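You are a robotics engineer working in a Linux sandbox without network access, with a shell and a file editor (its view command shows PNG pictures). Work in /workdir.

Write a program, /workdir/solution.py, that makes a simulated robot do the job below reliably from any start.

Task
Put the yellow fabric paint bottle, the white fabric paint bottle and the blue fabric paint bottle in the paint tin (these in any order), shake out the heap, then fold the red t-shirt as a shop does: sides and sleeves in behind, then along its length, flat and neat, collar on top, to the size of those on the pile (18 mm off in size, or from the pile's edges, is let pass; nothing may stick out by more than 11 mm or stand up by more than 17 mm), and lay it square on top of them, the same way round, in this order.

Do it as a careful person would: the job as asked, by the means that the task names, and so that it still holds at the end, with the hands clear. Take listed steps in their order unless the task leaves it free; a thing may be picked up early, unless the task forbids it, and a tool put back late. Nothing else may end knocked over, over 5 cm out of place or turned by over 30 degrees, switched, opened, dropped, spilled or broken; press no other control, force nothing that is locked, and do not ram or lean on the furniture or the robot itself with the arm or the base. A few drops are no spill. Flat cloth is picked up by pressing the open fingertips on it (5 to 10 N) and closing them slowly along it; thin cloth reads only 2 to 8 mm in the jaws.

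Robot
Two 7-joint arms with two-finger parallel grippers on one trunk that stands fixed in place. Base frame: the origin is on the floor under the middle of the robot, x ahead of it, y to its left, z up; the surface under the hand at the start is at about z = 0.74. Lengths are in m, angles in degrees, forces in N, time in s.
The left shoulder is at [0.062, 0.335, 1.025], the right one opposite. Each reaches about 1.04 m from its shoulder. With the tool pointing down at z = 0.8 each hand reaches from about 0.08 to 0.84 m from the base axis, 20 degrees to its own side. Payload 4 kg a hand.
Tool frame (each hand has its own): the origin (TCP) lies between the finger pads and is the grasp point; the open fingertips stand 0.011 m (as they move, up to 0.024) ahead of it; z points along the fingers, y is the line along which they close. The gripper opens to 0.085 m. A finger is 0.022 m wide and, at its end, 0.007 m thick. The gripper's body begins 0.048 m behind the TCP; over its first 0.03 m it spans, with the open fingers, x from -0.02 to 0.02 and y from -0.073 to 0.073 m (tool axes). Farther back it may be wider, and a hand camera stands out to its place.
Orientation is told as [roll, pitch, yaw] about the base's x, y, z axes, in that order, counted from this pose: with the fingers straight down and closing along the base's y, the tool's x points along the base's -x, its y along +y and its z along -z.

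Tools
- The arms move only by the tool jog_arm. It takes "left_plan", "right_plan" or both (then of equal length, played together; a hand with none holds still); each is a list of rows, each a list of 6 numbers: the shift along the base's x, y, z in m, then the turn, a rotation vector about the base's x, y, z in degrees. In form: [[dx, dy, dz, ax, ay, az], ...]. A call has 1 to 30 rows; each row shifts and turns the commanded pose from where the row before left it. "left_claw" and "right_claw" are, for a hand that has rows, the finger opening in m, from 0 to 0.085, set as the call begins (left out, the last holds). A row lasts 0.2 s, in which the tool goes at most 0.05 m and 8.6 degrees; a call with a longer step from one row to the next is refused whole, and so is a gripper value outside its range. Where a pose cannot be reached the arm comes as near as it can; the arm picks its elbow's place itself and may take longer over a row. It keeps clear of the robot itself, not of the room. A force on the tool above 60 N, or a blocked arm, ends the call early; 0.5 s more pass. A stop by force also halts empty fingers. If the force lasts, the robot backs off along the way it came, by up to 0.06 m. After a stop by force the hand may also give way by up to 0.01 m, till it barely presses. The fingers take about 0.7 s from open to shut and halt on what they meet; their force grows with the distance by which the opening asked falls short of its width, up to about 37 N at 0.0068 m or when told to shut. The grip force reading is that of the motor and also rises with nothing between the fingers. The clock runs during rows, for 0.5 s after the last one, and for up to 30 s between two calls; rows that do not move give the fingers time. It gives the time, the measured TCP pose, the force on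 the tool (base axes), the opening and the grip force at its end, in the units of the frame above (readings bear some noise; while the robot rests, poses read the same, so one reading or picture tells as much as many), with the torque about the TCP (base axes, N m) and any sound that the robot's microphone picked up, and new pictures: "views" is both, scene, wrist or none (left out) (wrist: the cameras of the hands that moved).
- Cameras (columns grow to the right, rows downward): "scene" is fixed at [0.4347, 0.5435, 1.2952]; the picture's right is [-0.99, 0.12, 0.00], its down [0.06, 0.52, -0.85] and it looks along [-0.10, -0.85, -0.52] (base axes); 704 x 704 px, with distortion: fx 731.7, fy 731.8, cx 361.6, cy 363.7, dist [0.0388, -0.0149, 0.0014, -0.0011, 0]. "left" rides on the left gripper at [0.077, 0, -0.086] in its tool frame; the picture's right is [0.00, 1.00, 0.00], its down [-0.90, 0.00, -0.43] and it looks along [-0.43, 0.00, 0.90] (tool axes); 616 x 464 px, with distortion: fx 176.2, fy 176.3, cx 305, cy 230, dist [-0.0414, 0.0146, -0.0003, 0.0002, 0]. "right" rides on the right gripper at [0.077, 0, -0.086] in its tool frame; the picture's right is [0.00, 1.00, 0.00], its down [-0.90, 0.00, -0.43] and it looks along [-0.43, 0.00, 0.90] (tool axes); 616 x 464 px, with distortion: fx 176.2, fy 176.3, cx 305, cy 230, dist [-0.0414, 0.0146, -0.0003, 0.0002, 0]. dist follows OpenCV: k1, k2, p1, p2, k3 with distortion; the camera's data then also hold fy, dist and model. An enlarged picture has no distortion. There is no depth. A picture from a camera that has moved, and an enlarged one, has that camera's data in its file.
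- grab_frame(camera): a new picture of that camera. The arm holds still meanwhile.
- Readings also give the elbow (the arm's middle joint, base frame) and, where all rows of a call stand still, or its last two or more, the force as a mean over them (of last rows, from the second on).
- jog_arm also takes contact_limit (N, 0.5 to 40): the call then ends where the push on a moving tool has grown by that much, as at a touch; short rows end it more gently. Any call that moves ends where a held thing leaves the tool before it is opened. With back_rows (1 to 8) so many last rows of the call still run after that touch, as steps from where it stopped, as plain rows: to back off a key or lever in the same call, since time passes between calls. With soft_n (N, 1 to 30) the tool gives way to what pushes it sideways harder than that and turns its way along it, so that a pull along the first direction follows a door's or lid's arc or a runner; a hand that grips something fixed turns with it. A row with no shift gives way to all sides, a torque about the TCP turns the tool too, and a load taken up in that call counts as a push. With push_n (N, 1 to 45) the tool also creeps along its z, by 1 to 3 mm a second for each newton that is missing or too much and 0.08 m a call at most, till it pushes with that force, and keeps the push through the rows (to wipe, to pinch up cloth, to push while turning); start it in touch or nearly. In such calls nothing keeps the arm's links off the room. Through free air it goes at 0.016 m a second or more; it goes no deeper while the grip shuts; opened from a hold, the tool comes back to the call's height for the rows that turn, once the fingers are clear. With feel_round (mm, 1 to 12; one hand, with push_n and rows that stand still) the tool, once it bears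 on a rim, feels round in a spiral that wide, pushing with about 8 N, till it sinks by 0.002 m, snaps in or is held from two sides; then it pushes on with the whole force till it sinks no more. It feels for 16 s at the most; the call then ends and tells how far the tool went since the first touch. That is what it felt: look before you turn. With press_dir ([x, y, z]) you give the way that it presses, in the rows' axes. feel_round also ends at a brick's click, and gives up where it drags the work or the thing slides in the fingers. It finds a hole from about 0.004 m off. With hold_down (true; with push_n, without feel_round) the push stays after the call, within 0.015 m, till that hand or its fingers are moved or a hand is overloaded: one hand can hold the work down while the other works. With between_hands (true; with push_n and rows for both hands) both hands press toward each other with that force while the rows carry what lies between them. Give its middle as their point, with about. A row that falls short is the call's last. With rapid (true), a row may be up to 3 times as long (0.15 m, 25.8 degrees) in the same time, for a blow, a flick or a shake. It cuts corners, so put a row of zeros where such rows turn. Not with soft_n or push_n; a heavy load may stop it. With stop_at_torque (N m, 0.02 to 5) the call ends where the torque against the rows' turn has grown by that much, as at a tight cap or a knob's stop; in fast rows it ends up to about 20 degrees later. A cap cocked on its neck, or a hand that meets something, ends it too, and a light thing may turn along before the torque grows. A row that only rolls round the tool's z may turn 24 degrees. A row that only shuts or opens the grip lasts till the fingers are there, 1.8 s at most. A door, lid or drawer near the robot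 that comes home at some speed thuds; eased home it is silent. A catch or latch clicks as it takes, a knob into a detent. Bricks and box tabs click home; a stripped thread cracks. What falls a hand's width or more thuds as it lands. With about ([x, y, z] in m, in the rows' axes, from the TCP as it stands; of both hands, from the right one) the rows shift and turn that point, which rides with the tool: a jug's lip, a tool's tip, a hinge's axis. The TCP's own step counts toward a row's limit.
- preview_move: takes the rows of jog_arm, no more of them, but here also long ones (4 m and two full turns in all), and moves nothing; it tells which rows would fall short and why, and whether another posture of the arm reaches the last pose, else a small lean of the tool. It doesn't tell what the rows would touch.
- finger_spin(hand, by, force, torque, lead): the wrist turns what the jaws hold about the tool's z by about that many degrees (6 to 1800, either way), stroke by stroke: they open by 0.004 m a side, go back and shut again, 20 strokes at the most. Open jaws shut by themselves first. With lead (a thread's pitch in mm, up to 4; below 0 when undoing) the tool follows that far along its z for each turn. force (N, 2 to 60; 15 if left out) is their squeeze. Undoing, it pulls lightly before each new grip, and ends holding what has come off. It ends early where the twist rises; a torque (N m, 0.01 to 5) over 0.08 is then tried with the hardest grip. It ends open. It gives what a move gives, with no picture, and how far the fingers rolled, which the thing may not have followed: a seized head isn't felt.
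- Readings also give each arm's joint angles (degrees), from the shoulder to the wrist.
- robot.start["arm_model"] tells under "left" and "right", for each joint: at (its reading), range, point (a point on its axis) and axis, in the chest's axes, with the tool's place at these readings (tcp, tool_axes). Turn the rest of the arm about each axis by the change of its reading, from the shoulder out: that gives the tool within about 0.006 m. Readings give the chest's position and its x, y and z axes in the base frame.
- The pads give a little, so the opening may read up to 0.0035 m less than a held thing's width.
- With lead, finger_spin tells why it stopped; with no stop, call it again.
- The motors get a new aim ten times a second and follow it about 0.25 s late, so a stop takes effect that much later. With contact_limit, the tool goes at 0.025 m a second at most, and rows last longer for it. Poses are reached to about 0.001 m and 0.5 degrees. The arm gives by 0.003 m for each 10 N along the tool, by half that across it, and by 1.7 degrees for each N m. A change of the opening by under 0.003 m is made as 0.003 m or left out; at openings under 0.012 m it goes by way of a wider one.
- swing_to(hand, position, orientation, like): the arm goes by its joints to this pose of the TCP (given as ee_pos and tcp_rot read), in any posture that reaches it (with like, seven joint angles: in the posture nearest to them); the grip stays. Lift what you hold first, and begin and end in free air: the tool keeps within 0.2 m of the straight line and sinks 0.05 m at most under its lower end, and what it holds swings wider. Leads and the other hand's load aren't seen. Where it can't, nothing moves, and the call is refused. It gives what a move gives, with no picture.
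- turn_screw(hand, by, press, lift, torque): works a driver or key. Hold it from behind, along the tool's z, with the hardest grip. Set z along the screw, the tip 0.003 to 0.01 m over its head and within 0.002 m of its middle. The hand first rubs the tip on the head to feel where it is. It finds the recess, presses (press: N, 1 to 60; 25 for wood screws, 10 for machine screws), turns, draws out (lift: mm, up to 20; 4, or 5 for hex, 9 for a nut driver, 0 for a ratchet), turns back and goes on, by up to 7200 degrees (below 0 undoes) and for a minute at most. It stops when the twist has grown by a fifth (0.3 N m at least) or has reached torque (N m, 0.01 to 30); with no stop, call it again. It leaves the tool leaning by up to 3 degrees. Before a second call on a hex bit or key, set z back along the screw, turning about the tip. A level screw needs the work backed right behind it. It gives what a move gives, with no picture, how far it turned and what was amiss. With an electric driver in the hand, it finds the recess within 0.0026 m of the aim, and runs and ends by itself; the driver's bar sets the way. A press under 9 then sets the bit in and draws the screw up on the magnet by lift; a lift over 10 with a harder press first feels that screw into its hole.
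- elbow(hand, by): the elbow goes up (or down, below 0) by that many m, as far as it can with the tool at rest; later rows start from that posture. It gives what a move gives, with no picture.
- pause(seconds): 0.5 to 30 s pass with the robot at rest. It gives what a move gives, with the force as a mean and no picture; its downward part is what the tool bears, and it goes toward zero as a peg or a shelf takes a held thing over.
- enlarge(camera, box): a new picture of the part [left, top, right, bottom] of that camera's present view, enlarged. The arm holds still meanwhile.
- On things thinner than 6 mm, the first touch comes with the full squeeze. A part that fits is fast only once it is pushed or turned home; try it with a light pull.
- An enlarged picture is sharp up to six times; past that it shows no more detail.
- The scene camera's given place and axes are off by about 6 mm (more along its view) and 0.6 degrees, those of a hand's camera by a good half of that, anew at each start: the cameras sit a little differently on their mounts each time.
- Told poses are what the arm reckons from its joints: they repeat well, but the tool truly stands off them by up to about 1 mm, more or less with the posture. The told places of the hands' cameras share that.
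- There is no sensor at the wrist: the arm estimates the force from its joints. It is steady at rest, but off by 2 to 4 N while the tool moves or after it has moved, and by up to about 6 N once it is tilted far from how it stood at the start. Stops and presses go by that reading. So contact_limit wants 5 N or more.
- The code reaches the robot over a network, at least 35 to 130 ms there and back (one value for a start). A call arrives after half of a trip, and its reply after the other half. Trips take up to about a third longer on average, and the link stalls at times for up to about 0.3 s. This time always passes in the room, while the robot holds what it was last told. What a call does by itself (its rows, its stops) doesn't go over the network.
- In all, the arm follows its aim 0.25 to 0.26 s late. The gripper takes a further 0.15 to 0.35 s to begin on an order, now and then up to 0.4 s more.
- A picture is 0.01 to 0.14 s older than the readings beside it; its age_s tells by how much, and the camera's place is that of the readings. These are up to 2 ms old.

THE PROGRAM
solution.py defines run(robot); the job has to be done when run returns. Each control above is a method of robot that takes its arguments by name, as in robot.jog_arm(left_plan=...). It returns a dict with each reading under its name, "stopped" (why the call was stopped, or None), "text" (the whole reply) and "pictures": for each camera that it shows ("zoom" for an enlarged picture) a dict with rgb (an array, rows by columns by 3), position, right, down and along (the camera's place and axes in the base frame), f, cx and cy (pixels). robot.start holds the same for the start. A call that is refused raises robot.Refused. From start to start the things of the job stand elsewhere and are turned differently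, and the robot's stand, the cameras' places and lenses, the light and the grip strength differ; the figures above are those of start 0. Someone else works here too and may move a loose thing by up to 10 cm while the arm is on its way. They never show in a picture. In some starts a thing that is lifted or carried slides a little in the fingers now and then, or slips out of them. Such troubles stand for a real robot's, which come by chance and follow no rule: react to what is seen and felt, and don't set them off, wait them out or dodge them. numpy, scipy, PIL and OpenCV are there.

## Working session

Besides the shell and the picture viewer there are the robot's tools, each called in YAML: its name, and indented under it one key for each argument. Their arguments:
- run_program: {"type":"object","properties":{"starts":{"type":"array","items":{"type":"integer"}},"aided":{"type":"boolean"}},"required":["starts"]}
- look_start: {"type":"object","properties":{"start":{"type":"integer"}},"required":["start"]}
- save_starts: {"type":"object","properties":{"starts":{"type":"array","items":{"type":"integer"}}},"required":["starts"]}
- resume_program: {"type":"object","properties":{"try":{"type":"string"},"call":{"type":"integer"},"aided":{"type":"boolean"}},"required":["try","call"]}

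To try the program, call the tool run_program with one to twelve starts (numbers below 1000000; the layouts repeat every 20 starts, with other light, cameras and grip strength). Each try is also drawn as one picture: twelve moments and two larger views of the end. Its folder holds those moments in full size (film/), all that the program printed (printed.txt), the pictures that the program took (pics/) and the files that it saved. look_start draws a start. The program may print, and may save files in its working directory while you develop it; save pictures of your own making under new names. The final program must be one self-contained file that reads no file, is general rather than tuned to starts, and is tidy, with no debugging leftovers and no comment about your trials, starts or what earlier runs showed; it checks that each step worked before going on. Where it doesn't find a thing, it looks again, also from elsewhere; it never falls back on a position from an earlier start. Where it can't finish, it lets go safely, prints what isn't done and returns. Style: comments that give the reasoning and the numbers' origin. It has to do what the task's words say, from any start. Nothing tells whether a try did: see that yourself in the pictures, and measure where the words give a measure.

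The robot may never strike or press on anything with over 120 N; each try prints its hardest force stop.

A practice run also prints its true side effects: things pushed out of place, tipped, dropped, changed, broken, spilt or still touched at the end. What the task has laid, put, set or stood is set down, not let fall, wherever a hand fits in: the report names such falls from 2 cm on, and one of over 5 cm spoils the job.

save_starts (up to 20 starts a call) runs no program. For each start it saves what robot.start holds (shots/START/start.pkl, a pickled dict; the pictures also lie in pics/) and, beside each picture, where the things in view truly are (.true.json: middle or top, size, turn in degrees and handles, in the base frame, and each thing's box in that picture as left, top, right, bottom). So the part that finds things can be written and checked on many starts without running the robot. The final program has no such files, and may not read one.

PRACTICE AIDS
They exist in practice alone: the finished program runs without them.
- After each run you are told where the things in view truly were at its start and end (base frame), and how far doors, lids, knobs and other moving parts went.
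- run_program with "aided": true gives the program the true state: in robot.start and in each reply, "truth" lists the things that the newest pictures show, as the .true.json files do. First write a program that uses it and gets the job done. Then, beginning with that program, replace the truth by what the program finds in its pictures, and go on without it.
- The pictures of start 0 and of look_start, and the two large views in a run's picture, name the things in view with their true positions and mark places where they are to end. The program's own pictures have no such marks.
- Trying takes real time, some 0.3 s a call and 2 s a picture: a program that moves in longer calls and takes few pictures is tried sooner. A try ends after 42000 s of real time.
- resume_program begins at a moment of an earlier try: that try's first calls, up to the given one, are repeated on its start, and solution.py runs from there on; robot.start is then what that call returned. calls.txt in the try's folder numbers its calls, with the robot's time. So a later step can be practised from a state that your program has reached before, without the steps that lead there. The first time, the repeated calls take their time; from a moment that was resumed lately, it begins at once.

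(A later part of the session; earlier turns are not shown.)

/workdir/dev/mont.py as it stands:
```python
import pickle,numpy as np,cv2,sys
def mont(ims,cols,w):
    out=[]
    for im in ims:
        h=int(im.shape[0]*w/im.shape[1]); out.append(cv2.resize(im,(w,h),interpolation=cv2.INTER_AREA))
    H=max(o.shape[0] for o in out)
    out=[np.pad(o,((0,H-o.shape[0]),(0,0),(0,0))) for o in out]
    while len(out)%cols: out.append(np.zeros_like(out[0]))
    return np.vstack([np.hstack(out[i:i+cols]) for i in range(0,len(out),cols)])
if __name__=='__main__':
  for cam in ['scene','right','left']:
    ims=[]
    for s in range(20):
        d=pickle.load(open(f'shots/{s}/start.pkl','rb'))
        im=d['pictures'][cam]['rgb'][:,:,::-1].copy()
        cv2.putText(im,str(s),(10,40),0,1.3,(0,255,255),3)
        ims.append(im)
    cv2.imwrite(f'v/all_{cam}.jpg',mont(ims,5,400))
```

View /workdir/v/a.jpg

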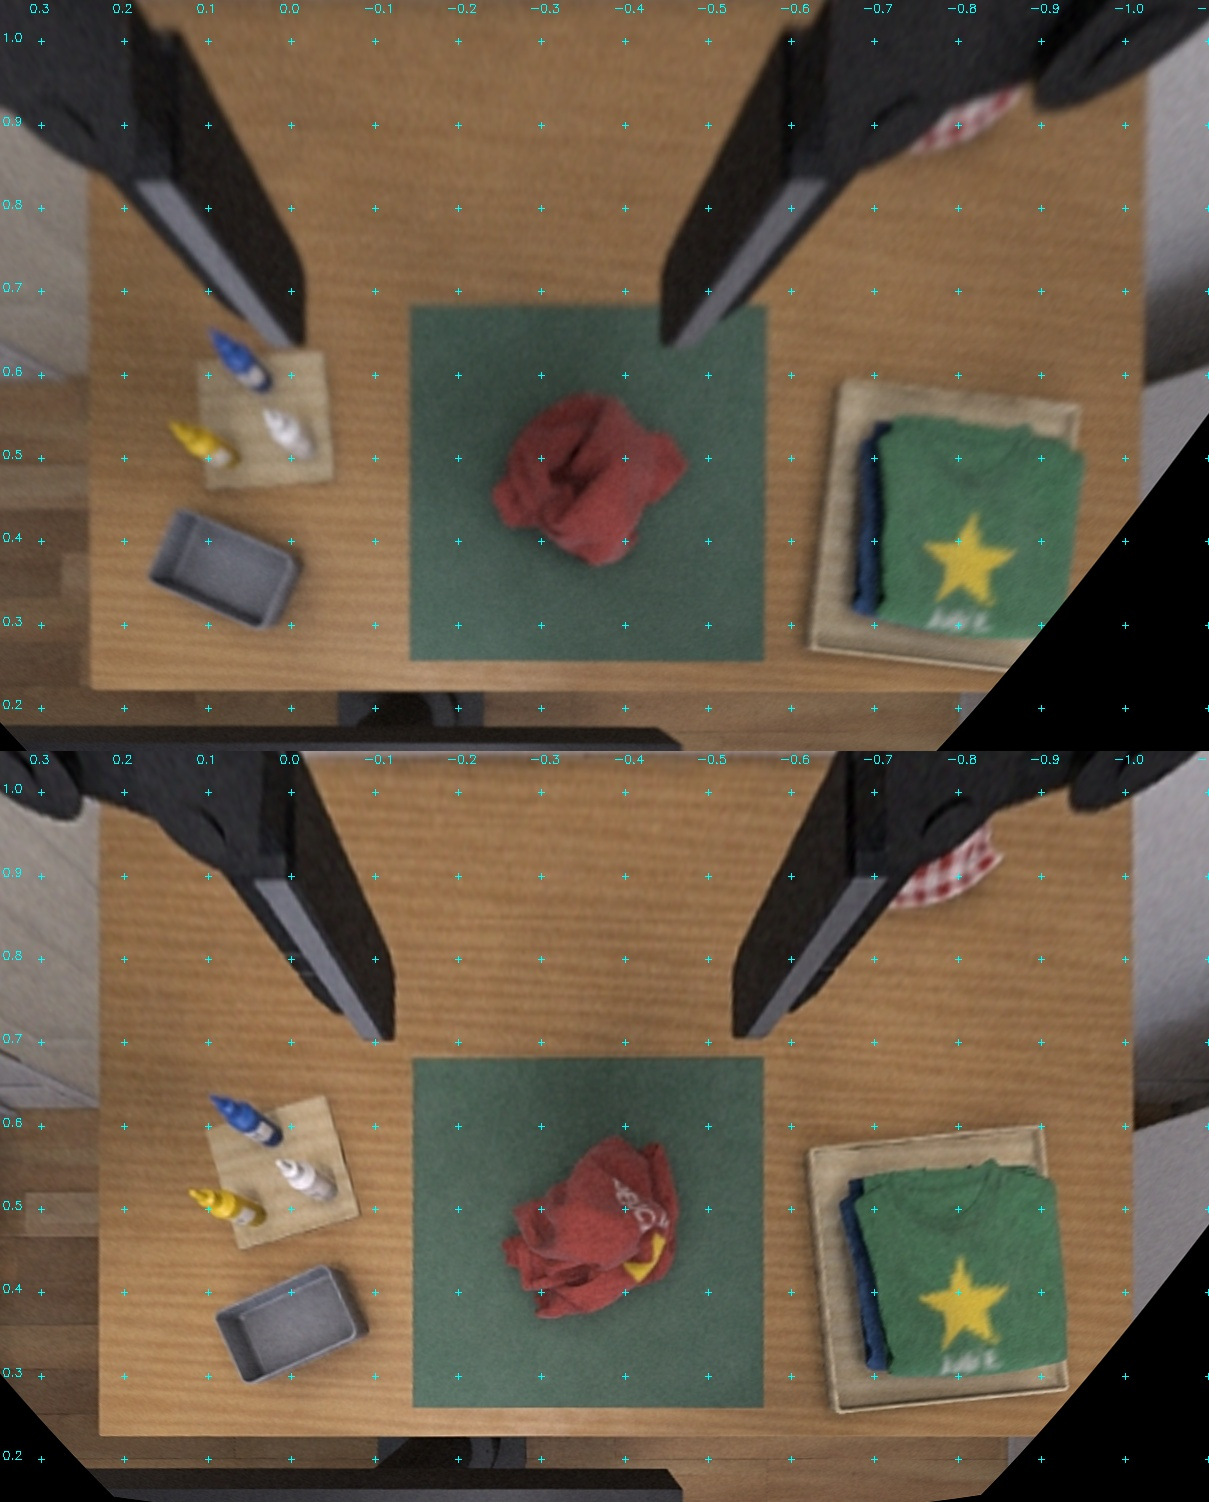

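```bash
cd /workdir; cat > dev/base0.py <<'E'
import time, numpy as np, cv2
from scipy.spatial.transform import Rotation as Rot
R0=np.diag([-1.,1.,-1.])
def rpy(r=0,p=0,y=0): return Rot.from_euler('xyz',[r,p,y],degrees=True).as_matrix()@R0
def to_rpy(R): return Rot.from_matrix(R@R0.T).as_euler('xyz',degrees=True)
class B:
    def __init__(s,robot):
        s.r=robot; s.o=robot.start; s.t0=time.time()
    def pos(s,h): return np.array(s.o[h+'_ee_pos'])
    def rot(s,h): return rpy(*s.o[h+'_tcp_rot'])
    def log(s,tag):
        o=s.o
        print('%-14s t=%.1f real=%.0f'%(tag,o['clock'],time.time()-s.t0),'stop',o['stopped'],*[f"| {h[0]} {o[h+'_ee_pos']} {o[h+'_tcp_rot']} F{o[h+'_force']} w{o[h+'_width']} g{o[h+'_grip_force']}" for h in('left','right')],flush=True)
        for t in o.get('truth',{}).get('things',[]) if isinstance(o.get('truth'),dict) else o.get('truth',[]):
            if t['name']=='red t-shirt': print('     ',t)
    def rows(s,h,way,step,n=None):
        p,R=s.pos(h),s.rot(h); out=[]
        for i,(q,Q) in enumerate(way):
            q=p if q is None else np.array(q,float); Q=R if Q is None else Q
            rv=Rot.from_matrix(Q@R.T).as_rotvec(degrees=True)
            k=max(1,int(np.ceil(max(np.linalg.norm(q-p)/step,np.linalg.norm(rv)/8.3))))
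            if n: k=n[i]
            out.append([list(np.r_[q-p,rv]/k)]*k); p,R=q,Q
        return out
    def go(s,left=None,right=None,step=0.045,tag='go',hold=0,**kw):
        W={h:w for h,w in(('left',left),('right',right)) if w is not None}
        segs={h:s.rows(h,w,step) for h,w in W.items()}
        if len(W)==2:
            n=[max(len(a),len(b)) for a,b in zip(segs['left'],segs['right'])]
            segs={h:s.rows(h,w,step,n) for h,w in W.items()}
        plans={h:sum(g,[])+[[0.]*6]*hold for h,g in segs.items()}
        N=len(next(iter(plans.values())))
        for i in range(0,N,30):
            k=dict(kw)
            if i+30<N: k.pop('views',None)
            s.o=s.r.jog_arm(**{h+'_plan':[[float(x) for x in r] for r in p[i:i+30]] for h,p in plans.items()},**k)
            if s.o['stopped']: break
        s.log(tag); return s.o
    def grip(s,h,w,n=4,**kw):
        s.o=s.r.jog_arm(**{h+'_plan':[[0]*6]*n,h+'_claw':w},**kw); s.log('grip'); return s.o
    def snap(s,c):
        o=s.r.grab_frame(camera=c); print('snap',c,'real=%.0f'%(time.time()-s.t0)); 
        for t in o.get('truth',{}).get('things',[]) if isinstance(o.get('truth'),dict) else o.get('truth',[]):
            if t['name']=='red t-shirt': print('     ',t)
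        return o['pictures'][c]
E
cat dev/base0.py > solution.py; cat >> solution.py <<'E'
def run(robot):
    import os; print(os.getcwd(), os.cpu_count())
    b=B(robot)
    print(type(robot.start['truth']))
    b.go(right=[([0.46,-0.69,1.0],rpy(0,20,0))],views='wrist')
    print(b.o['text'])
    o=robot.enlarge(camera='right',box=[160,60,460,300]); print({k:v for k,v in o['pictures']['zoom'].items() if k!='rgb'},o['pictures']['zoom']['rgb'].shape)
    b.go(right=[([0.5,-0.36,1.0],rpy(0,0,0))],views='wrist')
    o=robot.enlarge(camera='right',box=[220,60,400,240])
    b.go(right=[([0.49,-0.36,0.80],rpy(0,0,0))],views='both')
    b.grip('right',0.0,views='both')
    print(b.o['text'])
    b.go(right=[([0.49,-0.36,1.3],rpy(0,0,0))],views='both',hold=5)
    b.go(left=[([0.45,0.10,1.1],rpy(-60,0,0))],views='both')
    print(b.o['text'])
    robot.pause(seconds=3); b.log('pause')
    b.snap('scene')
E
```

```text
(no output)
```

run_program:
  starts: [0]
  aided: true

```text
start 0: the program ran to its end; ended at 20 s after 10 calls; force stops 0; side effects: kid tee is still touched; picture: runs/003_start0/film.png
truly, at the start (base frame, m): fabric paint bottle middle [0.499, 0.059, 0.784], turned -86.0 degrees; paint tin top [0.387, 0.006, 0.744], turned -86.0 degrees; fabric paint bottle middle [0.511, -0.03, 0.784], turned -86.0 degrees; fabric paint bottle middle [0.587, 0.021, 0.784], turned -86.0 degrees; red t-shirt middle [0.485, -0.362, 0.777], its own corners (two of the hem, then the upper outer ends) [[0.497, -0.43, 0.742], [0.468, -0.385, 0.742], [0.475, -0.252, 0.741], [0.548, -0.376, 0.745]], the middle of its top edge [0.492, -0.328, 0.798], 16% lying open; mixing board middle [0.542, 0.017, 0.742], turned -86.0 degrees; paint tin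 middle [0.387, 0.006, 0.757], turned -86.0 degrees
truly, at the end (base frame, m): fabric paint bottle middle [0.499, 0.059, 0.784], turned -86.0 degrees; paint tin top [0.387, 0.006, 0.744], turned -86.0 degrees; fabric paint bottle middle [0.511, -0.03, 0.784], turned -86.0 degrees; fabric paint bottle middle [0.587, 0.021, 0.784], turned -86.0 degrees; red t-shirt middle [0.482, -0.362, 1.187], its own corners (two of the hem, then the upper outer ends) [[0.477, -0.412, 1.02], [0.452, -0.363, 1.056], [0.481, -0.312, 1.126], [0.531, -0.379, 1.147]], the middle of its top edge [0.491, -0.355, 1.227], 11% lying open; paint tin middle [0.387, 0.006, 0.757], turned -86.0 degrees; mixing board middle [0.542, 0.017, 0.742], turned -86.0 degrees
: [[0.42, -0.408, 1.119], [0.567, -0.384, 1.221], [0.581, -0.338, 1.217], [0.395, -0.289, 1.112]], 'top_z': 1.292, 'own_corners': [[0.477, -0.412, 1.02], [0.451, -0.362, 1.056], [0.481, -0.311, 1.126], [0.531, -0.378, 1.147]], 'lies_open': 0.11, 'neck': [0.491, -0.355, 1.227]}
go             t=16.8 real=463 stop None | l [0.4496, 0.1009, 1.1007] [-60.2, -0.1, 0.2] F[-2.0, -1.6, -1.6] w0.0853 g0.0 | r [0.4896, -0.3598, 1.2518] [0.0, -0.2, 0.2] F[-0.9, 1.3, -1.1] w0.0143 g33.0
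      {'name': 'red t-shirt', 'centre': [0.482, -0.362, 1.187], 'corners': [[0.42, -0.408, 1.119], [0.567, -0.384, 1.221], [0.581, -0.339, 1.216], [0.394, -0.29, 1.112]], 'top_z': 1.291, 'own_corners': [[0.476, -0.413, 1.02], [0.451, -0.362, 1.056], [0.481, -0.311, 1.126], [0.53, -0.379, 1.147]], 'lies_open': 0.11, 'neck': [0.491, -0.356, 1.227]}
clock: 16.8
left_ee_pos: [0.4496, 0.1009, 1.1007]
left_tcp_rot: [-60.2, -0.1, 0.2]
left_force: [-2.0, -1.6, -1.6]
left_torque: [-0.06, 0.02, -0.06]
left_width: 0.0853
left_grip_force: 0.0
left_joint angles: [-54.1, 43.0, -81.3, 104.0, -19.6, 48.1, 175.3]
left_elbow: [0.217, 0.565, 1.3371]
right_ee_pos: [0.4896, -0.3598, 1.2518]
right_tcp_rot: [0.0, -0.2, 0.2]
right_force: [-0.9, 1.3, -1.1]
right_torque: [-0.21, -0.06, -0.11]
right_width: 0.0143
right_grip_force: 33.0
right_joint angles: [-19.3, 23.5, -33.6, 41.2, 14.5, 117.9, 175.1]
right_elbow: [0.2132, -0.3911, 1.412]
left joints allow a turn about the tool's z of: [80.0, -360.0]
chest position: [0.0001, -0.0, 1.0247]
chest axes: [[1.0, 0.0, 0.0], [0.0, 1.0, 0.0001], [0.0, -0.0001, 1.0]]
pause          t=16.8 real=650 stop None | l [0.4496, 0.1009, 1.1007] [-60.2, -0.1, 0.2] F[-2.0, -1.6, -1.6] w0.0853 g0.0 | r [0.4896, -0.3598, 1.2518] [0.0, -0.2, 0.2] F[-0.9, 1.3, -1.1] w0.0143 g33.0
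      {'name': 'red t-shirt', 'centre': [0.482, -0.362, 1.187], 'corners': [[0.42, -0.408, 1.119], [0.567, -0.384, 1.221], [0.581, -0.339, 1.216], [0.394, -0.29, 1.112]], 'top_z': 1.291, 'own_corners': [[0.476, -0.413, 1.02], [0.451, -0.362, 1.056], [0.481, -0.311, 1.126], [0.53, -0.379, 1.147]], 'lies_open': 0.11, 'neck': [0.491, -0.356, 1.227]}
snap scene real=653
      {'name': 'red t-shirt', 'centre': [0.482, -0.362, 1.187], 'corners': [[0.42, -0.408, 1.119], [0.567, -0.384, 1.221], [0.581, -0.338, 1.216], [0.394, -0.29, 1.112]], 'top_z': 1.291, 'own_corners': [[0.477, -0.412, 1.02], [0.452, -0.363, 1.056], [0.481, -0.312, 1.126], [0.531, -0.379, 1.147]], 'lies_open': 0.11, 'neck': [0.491, -0.355, 1.227]}
```

```bash
cd /workdir; ls runs/003_start0 runs/003_start0/*/; cut -c1-260 runs/003_start0/printed.txt | grep -v "name'" ; cat runs/003_start0/calls.txt
```

```text
runs/003_start0:
calls.txt
film
film.png
pics
printed.txt
solution.py

runs/003_start0/film/:
00_0s.png
01_5s.png
02_5s.png
03_7s.png
04_10s.png
05_10s.png
06_14s.png
07_14s.png
08_17s.png
09_20s.png
10_20s.png
11_20s.png

runs/003_start0/pics/:
000_left.json
000_left.png
000_right.json
000_right.png
000_scene.json
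000_scene.png
001_right.json
001_right.png
002_zoom.json
002_zoom.png
003_right.json
003_right.png
005_zoom.json
005_zoom.png
006_right.json
006_right.png
006_scene.json
006_scene.png
007_right.json
007_right.png
007_scene.json
007_scene.png
008_right.json
008_right.png
008_scene.json
008_scene.png
009_left.json
009_left.png
009_scene.json
009_scene.png
011_scene.json
011_scene.png
/workdir/runs/003_start0 2
<class 'list'>
go             t=2.6 real=9 stop None | l [0.5383, 0.0716, 1.0757] [0.0, 0.1, -0.1] F[-0.8, -0.3, -1.2] w0.0853 g0.0 | r [0.46, -0.6235, 1.0018] [-0.2, 16.5, -0.2] F[-1.9, 0.7, -1.5] w0.0853 g0.0
clock: 2.6
left_ee_pos: [0.5383, 0.0716, 1.0757]
left_tcp_rot: [0.0, 0.1, -0.1]
left_force: [-0.8, -0.3, -1.2]
left_torque: [0.03, -0.05, -0.04]
left_width: 0.0853
left_grip_force: 0.0
left_joint angles: [19.2, 34.5, -19.4, 54.9, 10.8, 92.1, 145.1]
left_elbow: [0.2849, 0.2569, 1.3729]
right_ee_pos: [0.46, -0.6235, 1.0018]
right_tcp_rot: [-0.2, 16.5, -0.2]
right_force: [-1.9, 0.7, -1.5]
right_torque: [0.12, -0.11, 0.12]
right_width: 0.0853
right_grip_force: 0.0
right_joint angles: [-58.5, 61.2, -86.6, 60.7, 61.8, 117.4, 175.4]
right_elbow: [0.241, -0.6481, 1.233]
right hand out of reach, approached as far as the arm can: row 9 (row 9: joint 6, 7 at its end (1 is at the shoulder); short by 0.027 m and 1.0 degrees)
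right joints allow a turn about the tool's z of: [360.0, 0.0]
chest position: [0.0001, -0.0, 1.0247]
chest axes: [[1.0, -0.0001, 0.0], [0.0001, 1.0, 0.0], [0.0, 0.0, 1.0]]
{'position': array([ 0.411 , -0.6224,  1.107 ]), 'right': array([ 0.0039,  1.    , -0.0015]), 'down': array([ 0.9879, -0.0036,  0.1547]), 'along': array([ 0.1547, -0.0021, -0.9879]), 'f': 330.2, 'cx': 298.6, 'cy': 327.2, 'age_s': 0.022} (462, 616, 3)
go             t=5.1 real=17 stop None | l [0.5384, 0.0715, 1.0756] [0.0, 0.1, -0.1] F[-1.0, -0.6, -0.7] w0.0853 g0.0 | r [0.5001, -0.3602, 1.0003] [0.1, -0.1, -0.1] F[-0.1, 1.2, -0.9] w0.0853 g0.1
go             t=6.8 real=36 stop None | l [0.5383, 0.0716, 1.0756] [0.0, 0.1, -0.1] F[-0.9, -0.8, -1.4] w0.0853 g0.0 | r [0.4897, -0.3591, 0.7991] [0.1, 0.0, -0.1] F[-0.5, 1.3, 1.1] w0.0853 g0.0
grip           t=9.9 real=153 stop None | l [0.5384, 0.0716, 1.0755] [0.0, 0.1, -0.1] F[-0.9, -0.6, -1.3] w0.0853 g0.1 | r [0.4911, -0.36, 0.7995] [-0.1, 0.3, -0.2] F[-1.1, 1.5, 1.5] w0.0143 g32.4
clock: 9.9
left_ee_pos: [0.5384, 0.0716, 1.0755]
left_tcp_rot: [0.0, 0.1, -0.1]
left_force: [-0.9, -0.6, -1.3]
left_mean force: [-0.92, -0.74, -1.33]
left_torque: [0.15, -0.17, -0.02]
left_width: 0.0853
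left_grip_force: 0.1
left_joint angles: [19.2, 34.6, -19.4, 54.9, 10.8, 92.2, 145.0]
left_elbow: [0.2861, 0.2571, 1.373]
right_ee_pos: [0.4911, -0.36, 0.7995]
right_tcp_rot: [-0.1, 0.3, -0.2]
right_force: [-1.1, 1.5, 1.5]
right_mean force: [-0.85, 1.32, 1.17]
right_torque: [-0.23, -0.06, -0.16]
right_width: 0.0143
right_grip_force: 32.4
right_joint angles: [-44.7, 64.7, -75.3, 106.2, 68.2, 70.5, 125.4]
right_elbow: [0.3219, -0.6029, 1.2101]
right joints allow a turn about the tool's z of: [360.0, -50.0]
chest position: [0.0001, -0.0, 1.0247]
chest axes: [[1.0, 0.0, 0.0], [0.0, 1.0, 0.0], [0.0, 0.0, 1.0]]
go             t=14.1 real=307 stop None | l [0.5384, 0.0715, 1.0754] [0.0, 0.1, -0.1] F[-0.6, -0.5, -1.2] w0.0853 g0.1 | r [0.4896, -0.3597, 1.252] [0.0, -0.2, 0.2] F[-0.7, 0.8, -0.8] w0.0143 g32.7
go             t=16.8 real=463 stop None | l [0.4496, 0.1009, 1.1007] [-60.2, -0.1, 0.2] F[-2.0, -1.6, -1.6] w0.0853 g0.0 | r [0.4896, -0.3598, 1.2518] [0.0, -0.2, 0.2] F[-0.9, 1.3, -1.1] w0.0143 g33.0
clock: 16.8
left_ee_pos: [0.4496, 0.1009, 1.1007]
left_tcp_rot: [-60.2, -0.1, 0.2]
left_force: [-2.0, -1.6, -1.6]
left_torque: [-0.06, 0.02, -0.06]
left_width: 0.0853
left_grip_force: 0.0
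left_joint angles: [-54.1, 43.0, -81.3, 104.0, -19.6, 48.1, 175.3]
left_elbow: [0.217, 0.565, 1.3371]
right_ee_pos: [0.4896, -0.3598, 1.2518]
right_tcp_rot: [0.0, -0.2, 0.2]
right_force: [-0.9, 1.3, -1.1]
right_torque: [-0.21, -0.06, -0.11]
right_width: 0.0143
right_grip_force: 33.0
right_joint angles: [-19.3, 23.5, -33.6, 41.2, 14.5, 117.9, 175.1]
right_elbow: [0.2132, -0.3911, 1.412]
left joints allow a turn about the tool's z of: [80.0, -360.0]
chest position: [0.0001, -0.0, 1.0247]
chest axes: [[1.0, 0.0, 0.0], [0.0, 1.0, 0.0001], [0.0, -0.0001, 1.0]]
pause          t=16.8 real=650 stop None | l [0.4496, 0.1009, 1.1007] [-60.2, -0.1, 0.2] F[-2.0, -1.6, -1.6] w0.0853 g0.0 | r [0.4896, -0.3598, 1.2518] [0.0, -0.2, 0.2] F[-0.9, 1.3, -1.1] w0.0143 g33.0
snap scene real=653
1 2.6 s jog_arm
2 2.6 s enlarge
3 5.1 s jog_arm
4 5.2 s enlarge
5 6.8 s jog_arm
6 9.9 s jog_arm
7 14.1 s jog_arm
8 16.8 s jog_arm
9 20.4 s pause
10 20.4 s grab_frame
```

View /workdir/runs/003_start0/film.png

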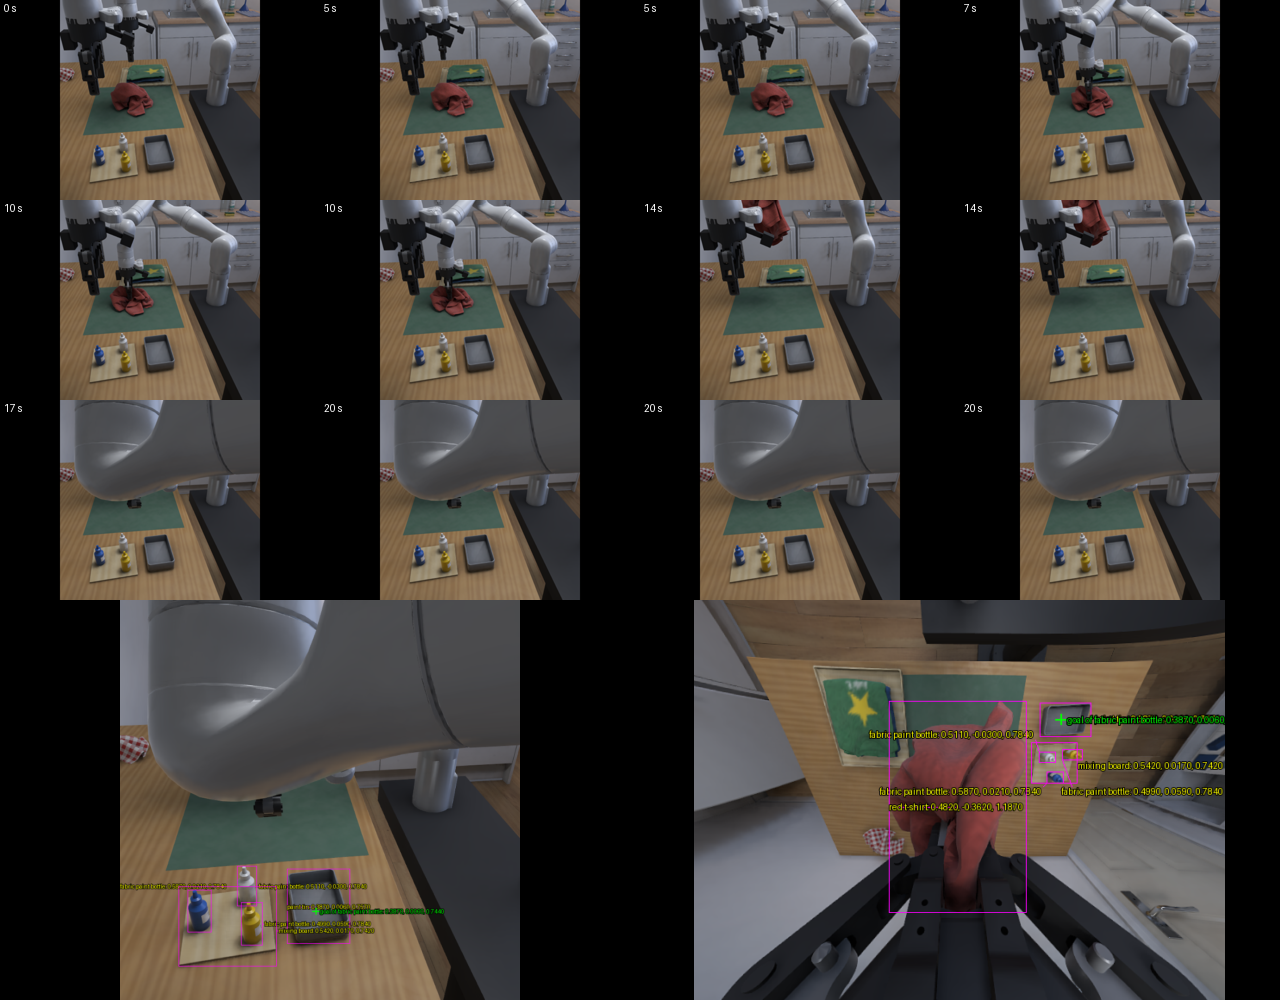

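```bash
cd /workdir; cat > dev/m.py <<'E'
import sys,cv2,numpy as np,os
sys.path.insert(0,os.path.dirname(__file__))
from mont import mont
out,cols,w=sys.argv[1],int(sys.argv[2]),int(sys.argv[3])
ims=[]
for f in sys.argv[4:]:
    im=cv2.imread(f); cv2.putText(im,'/'.join(f.split('/')[-3:]).replace('pics/','').replace('.png',''),(5,20),0,0.6,(0,255,255),2); ims.append(im)
cv2.imwrite(out,mont(ims,cols,w),[1,88])
E
P=runs/003_start0/pics; python3 dev/m.py v/a.jpg 3 616 $P/002_zoom.png $P/005_zoom.png $P/007_scene.png $P/009_left.png $P/008_right.png $P/007_right.png; ps aux | head -30
```

```text
USER       PID %CPU %MEM    VSZ   RSS TTY      STAT START   TIME COMMAND
root         1  0.1  0.3  64956 12800 ?        S<Ll 17:57   0:19 /process_api --firecracker-init --addr 0.0.0.0:2024 --max-ws-buffer-size 32768 --block-local-connections --log-vsock-port 5002 --control-vsock-port 5001 --listen-vsock-port 2024 --tcp-readiness-only --auth-required
root         2  0.0  0.0      0     0 ?        S    17:57   0:00 [kthreadd]
root         3  0.0  0.0      0     0 ?        S    17:57   0:00 [pool_workqueue_release]
root         4  0.0  0.0      0     0 ?        I<   17:57   0:00 [kworker/R-rcu_gp]
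root         5  0.0  0.0      0     0 ?        I<   17:57   0:00 [kworker/R-sync_wq]
root         6  0.0  0.0      0     0 ?        I<   17:57   0:00 [kworker/R-kvfree_rcu_reclaim]
root         7  0.0  0.0      0     0 ?        I<   17:57   0:00 [kworker/R-slub_flushwq]
root         8  0.0  0.0      0     0 ?        I<   17:57   0:00 [kworker/R-netns]
root        10  0.0  0.0      0     0 ?        I<   17:57   0:00 [kworker/0:0H-kblockd]
root        12  0.0  0.0      0     0 ?        I    17:57   0:00 [kworker/u8:0-events_unbound]
root        13  0.0  0.0      0     0 ?        I<   17:57   0:00 [kworker/R-mm_percpu_wq]
root        14  0.0  0.0      0     0 ?        S    17:57   0:00 [ksoftirqd/0]
root        15  0.0  0.0      0     0 ?        I    17:57   0:00 [rcu_preempt]
root        16  0.0  0.0      0     0 ?        S    17:57   0:00 [rcu_exp_par_gp_kthread_worker/0]
root        17  0.0  0.0      0     0 ?        S    17:57   0:00 [rcu_exp_gp_kthread_worker]
root        18  0.0  0.0      0     0 ?        S    17:57   0:00 [migration/0]
root        19  0.0  0.0      0     0 ?        I<   17:57   0:00 [kworker/R-vmap_drain]
root        20  0.0  0.0      0     0 ?        I<   17:57   0:00 [kworker/R-vmap_drain_helpers]
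root        21  0.0  0.0      0     0 ?        S    17:57   0:00 [cpuhp/0]
root        22  0.0  0.0      0     0 ?        S    17:57   0:00 [cpuhp/1]
root        23  0.0  0.0      0     0 ?        S    17:57   0:00 [migration/1]
root        24  0.0  0.0      0     0 ?        S    17:57   0:00 [ksoftirqd/1]
root        26  0.0  0.0      0     0 ?        I<   17:57   0:00 [kworker/1:0H-kblockd]
root        27  0.0  0.0      0     0 ?        S    17:57   0:00 [kdevtmpfs]
root        28  0.0  0.0      0     0 ?        I<   17:57   0:00 [kworker/R-inet_frag_wq]
root        29  0.0  0.0      0     0 ?        I    17:57   0:00 [rcu_tasks_kthread]
root        30  0.0  0.0      0     0 ?        I    17:57   0:00 [rcu_tasks_rude_kthread]
root        31  0.0  0.0      0     0 ?        I<   17:57   0:00 [kworker/R-cgroup_pidlist_destroy]
root        32  0.0  0.0      0     0 ?        S    17:57   0:00 [kauditd]
```

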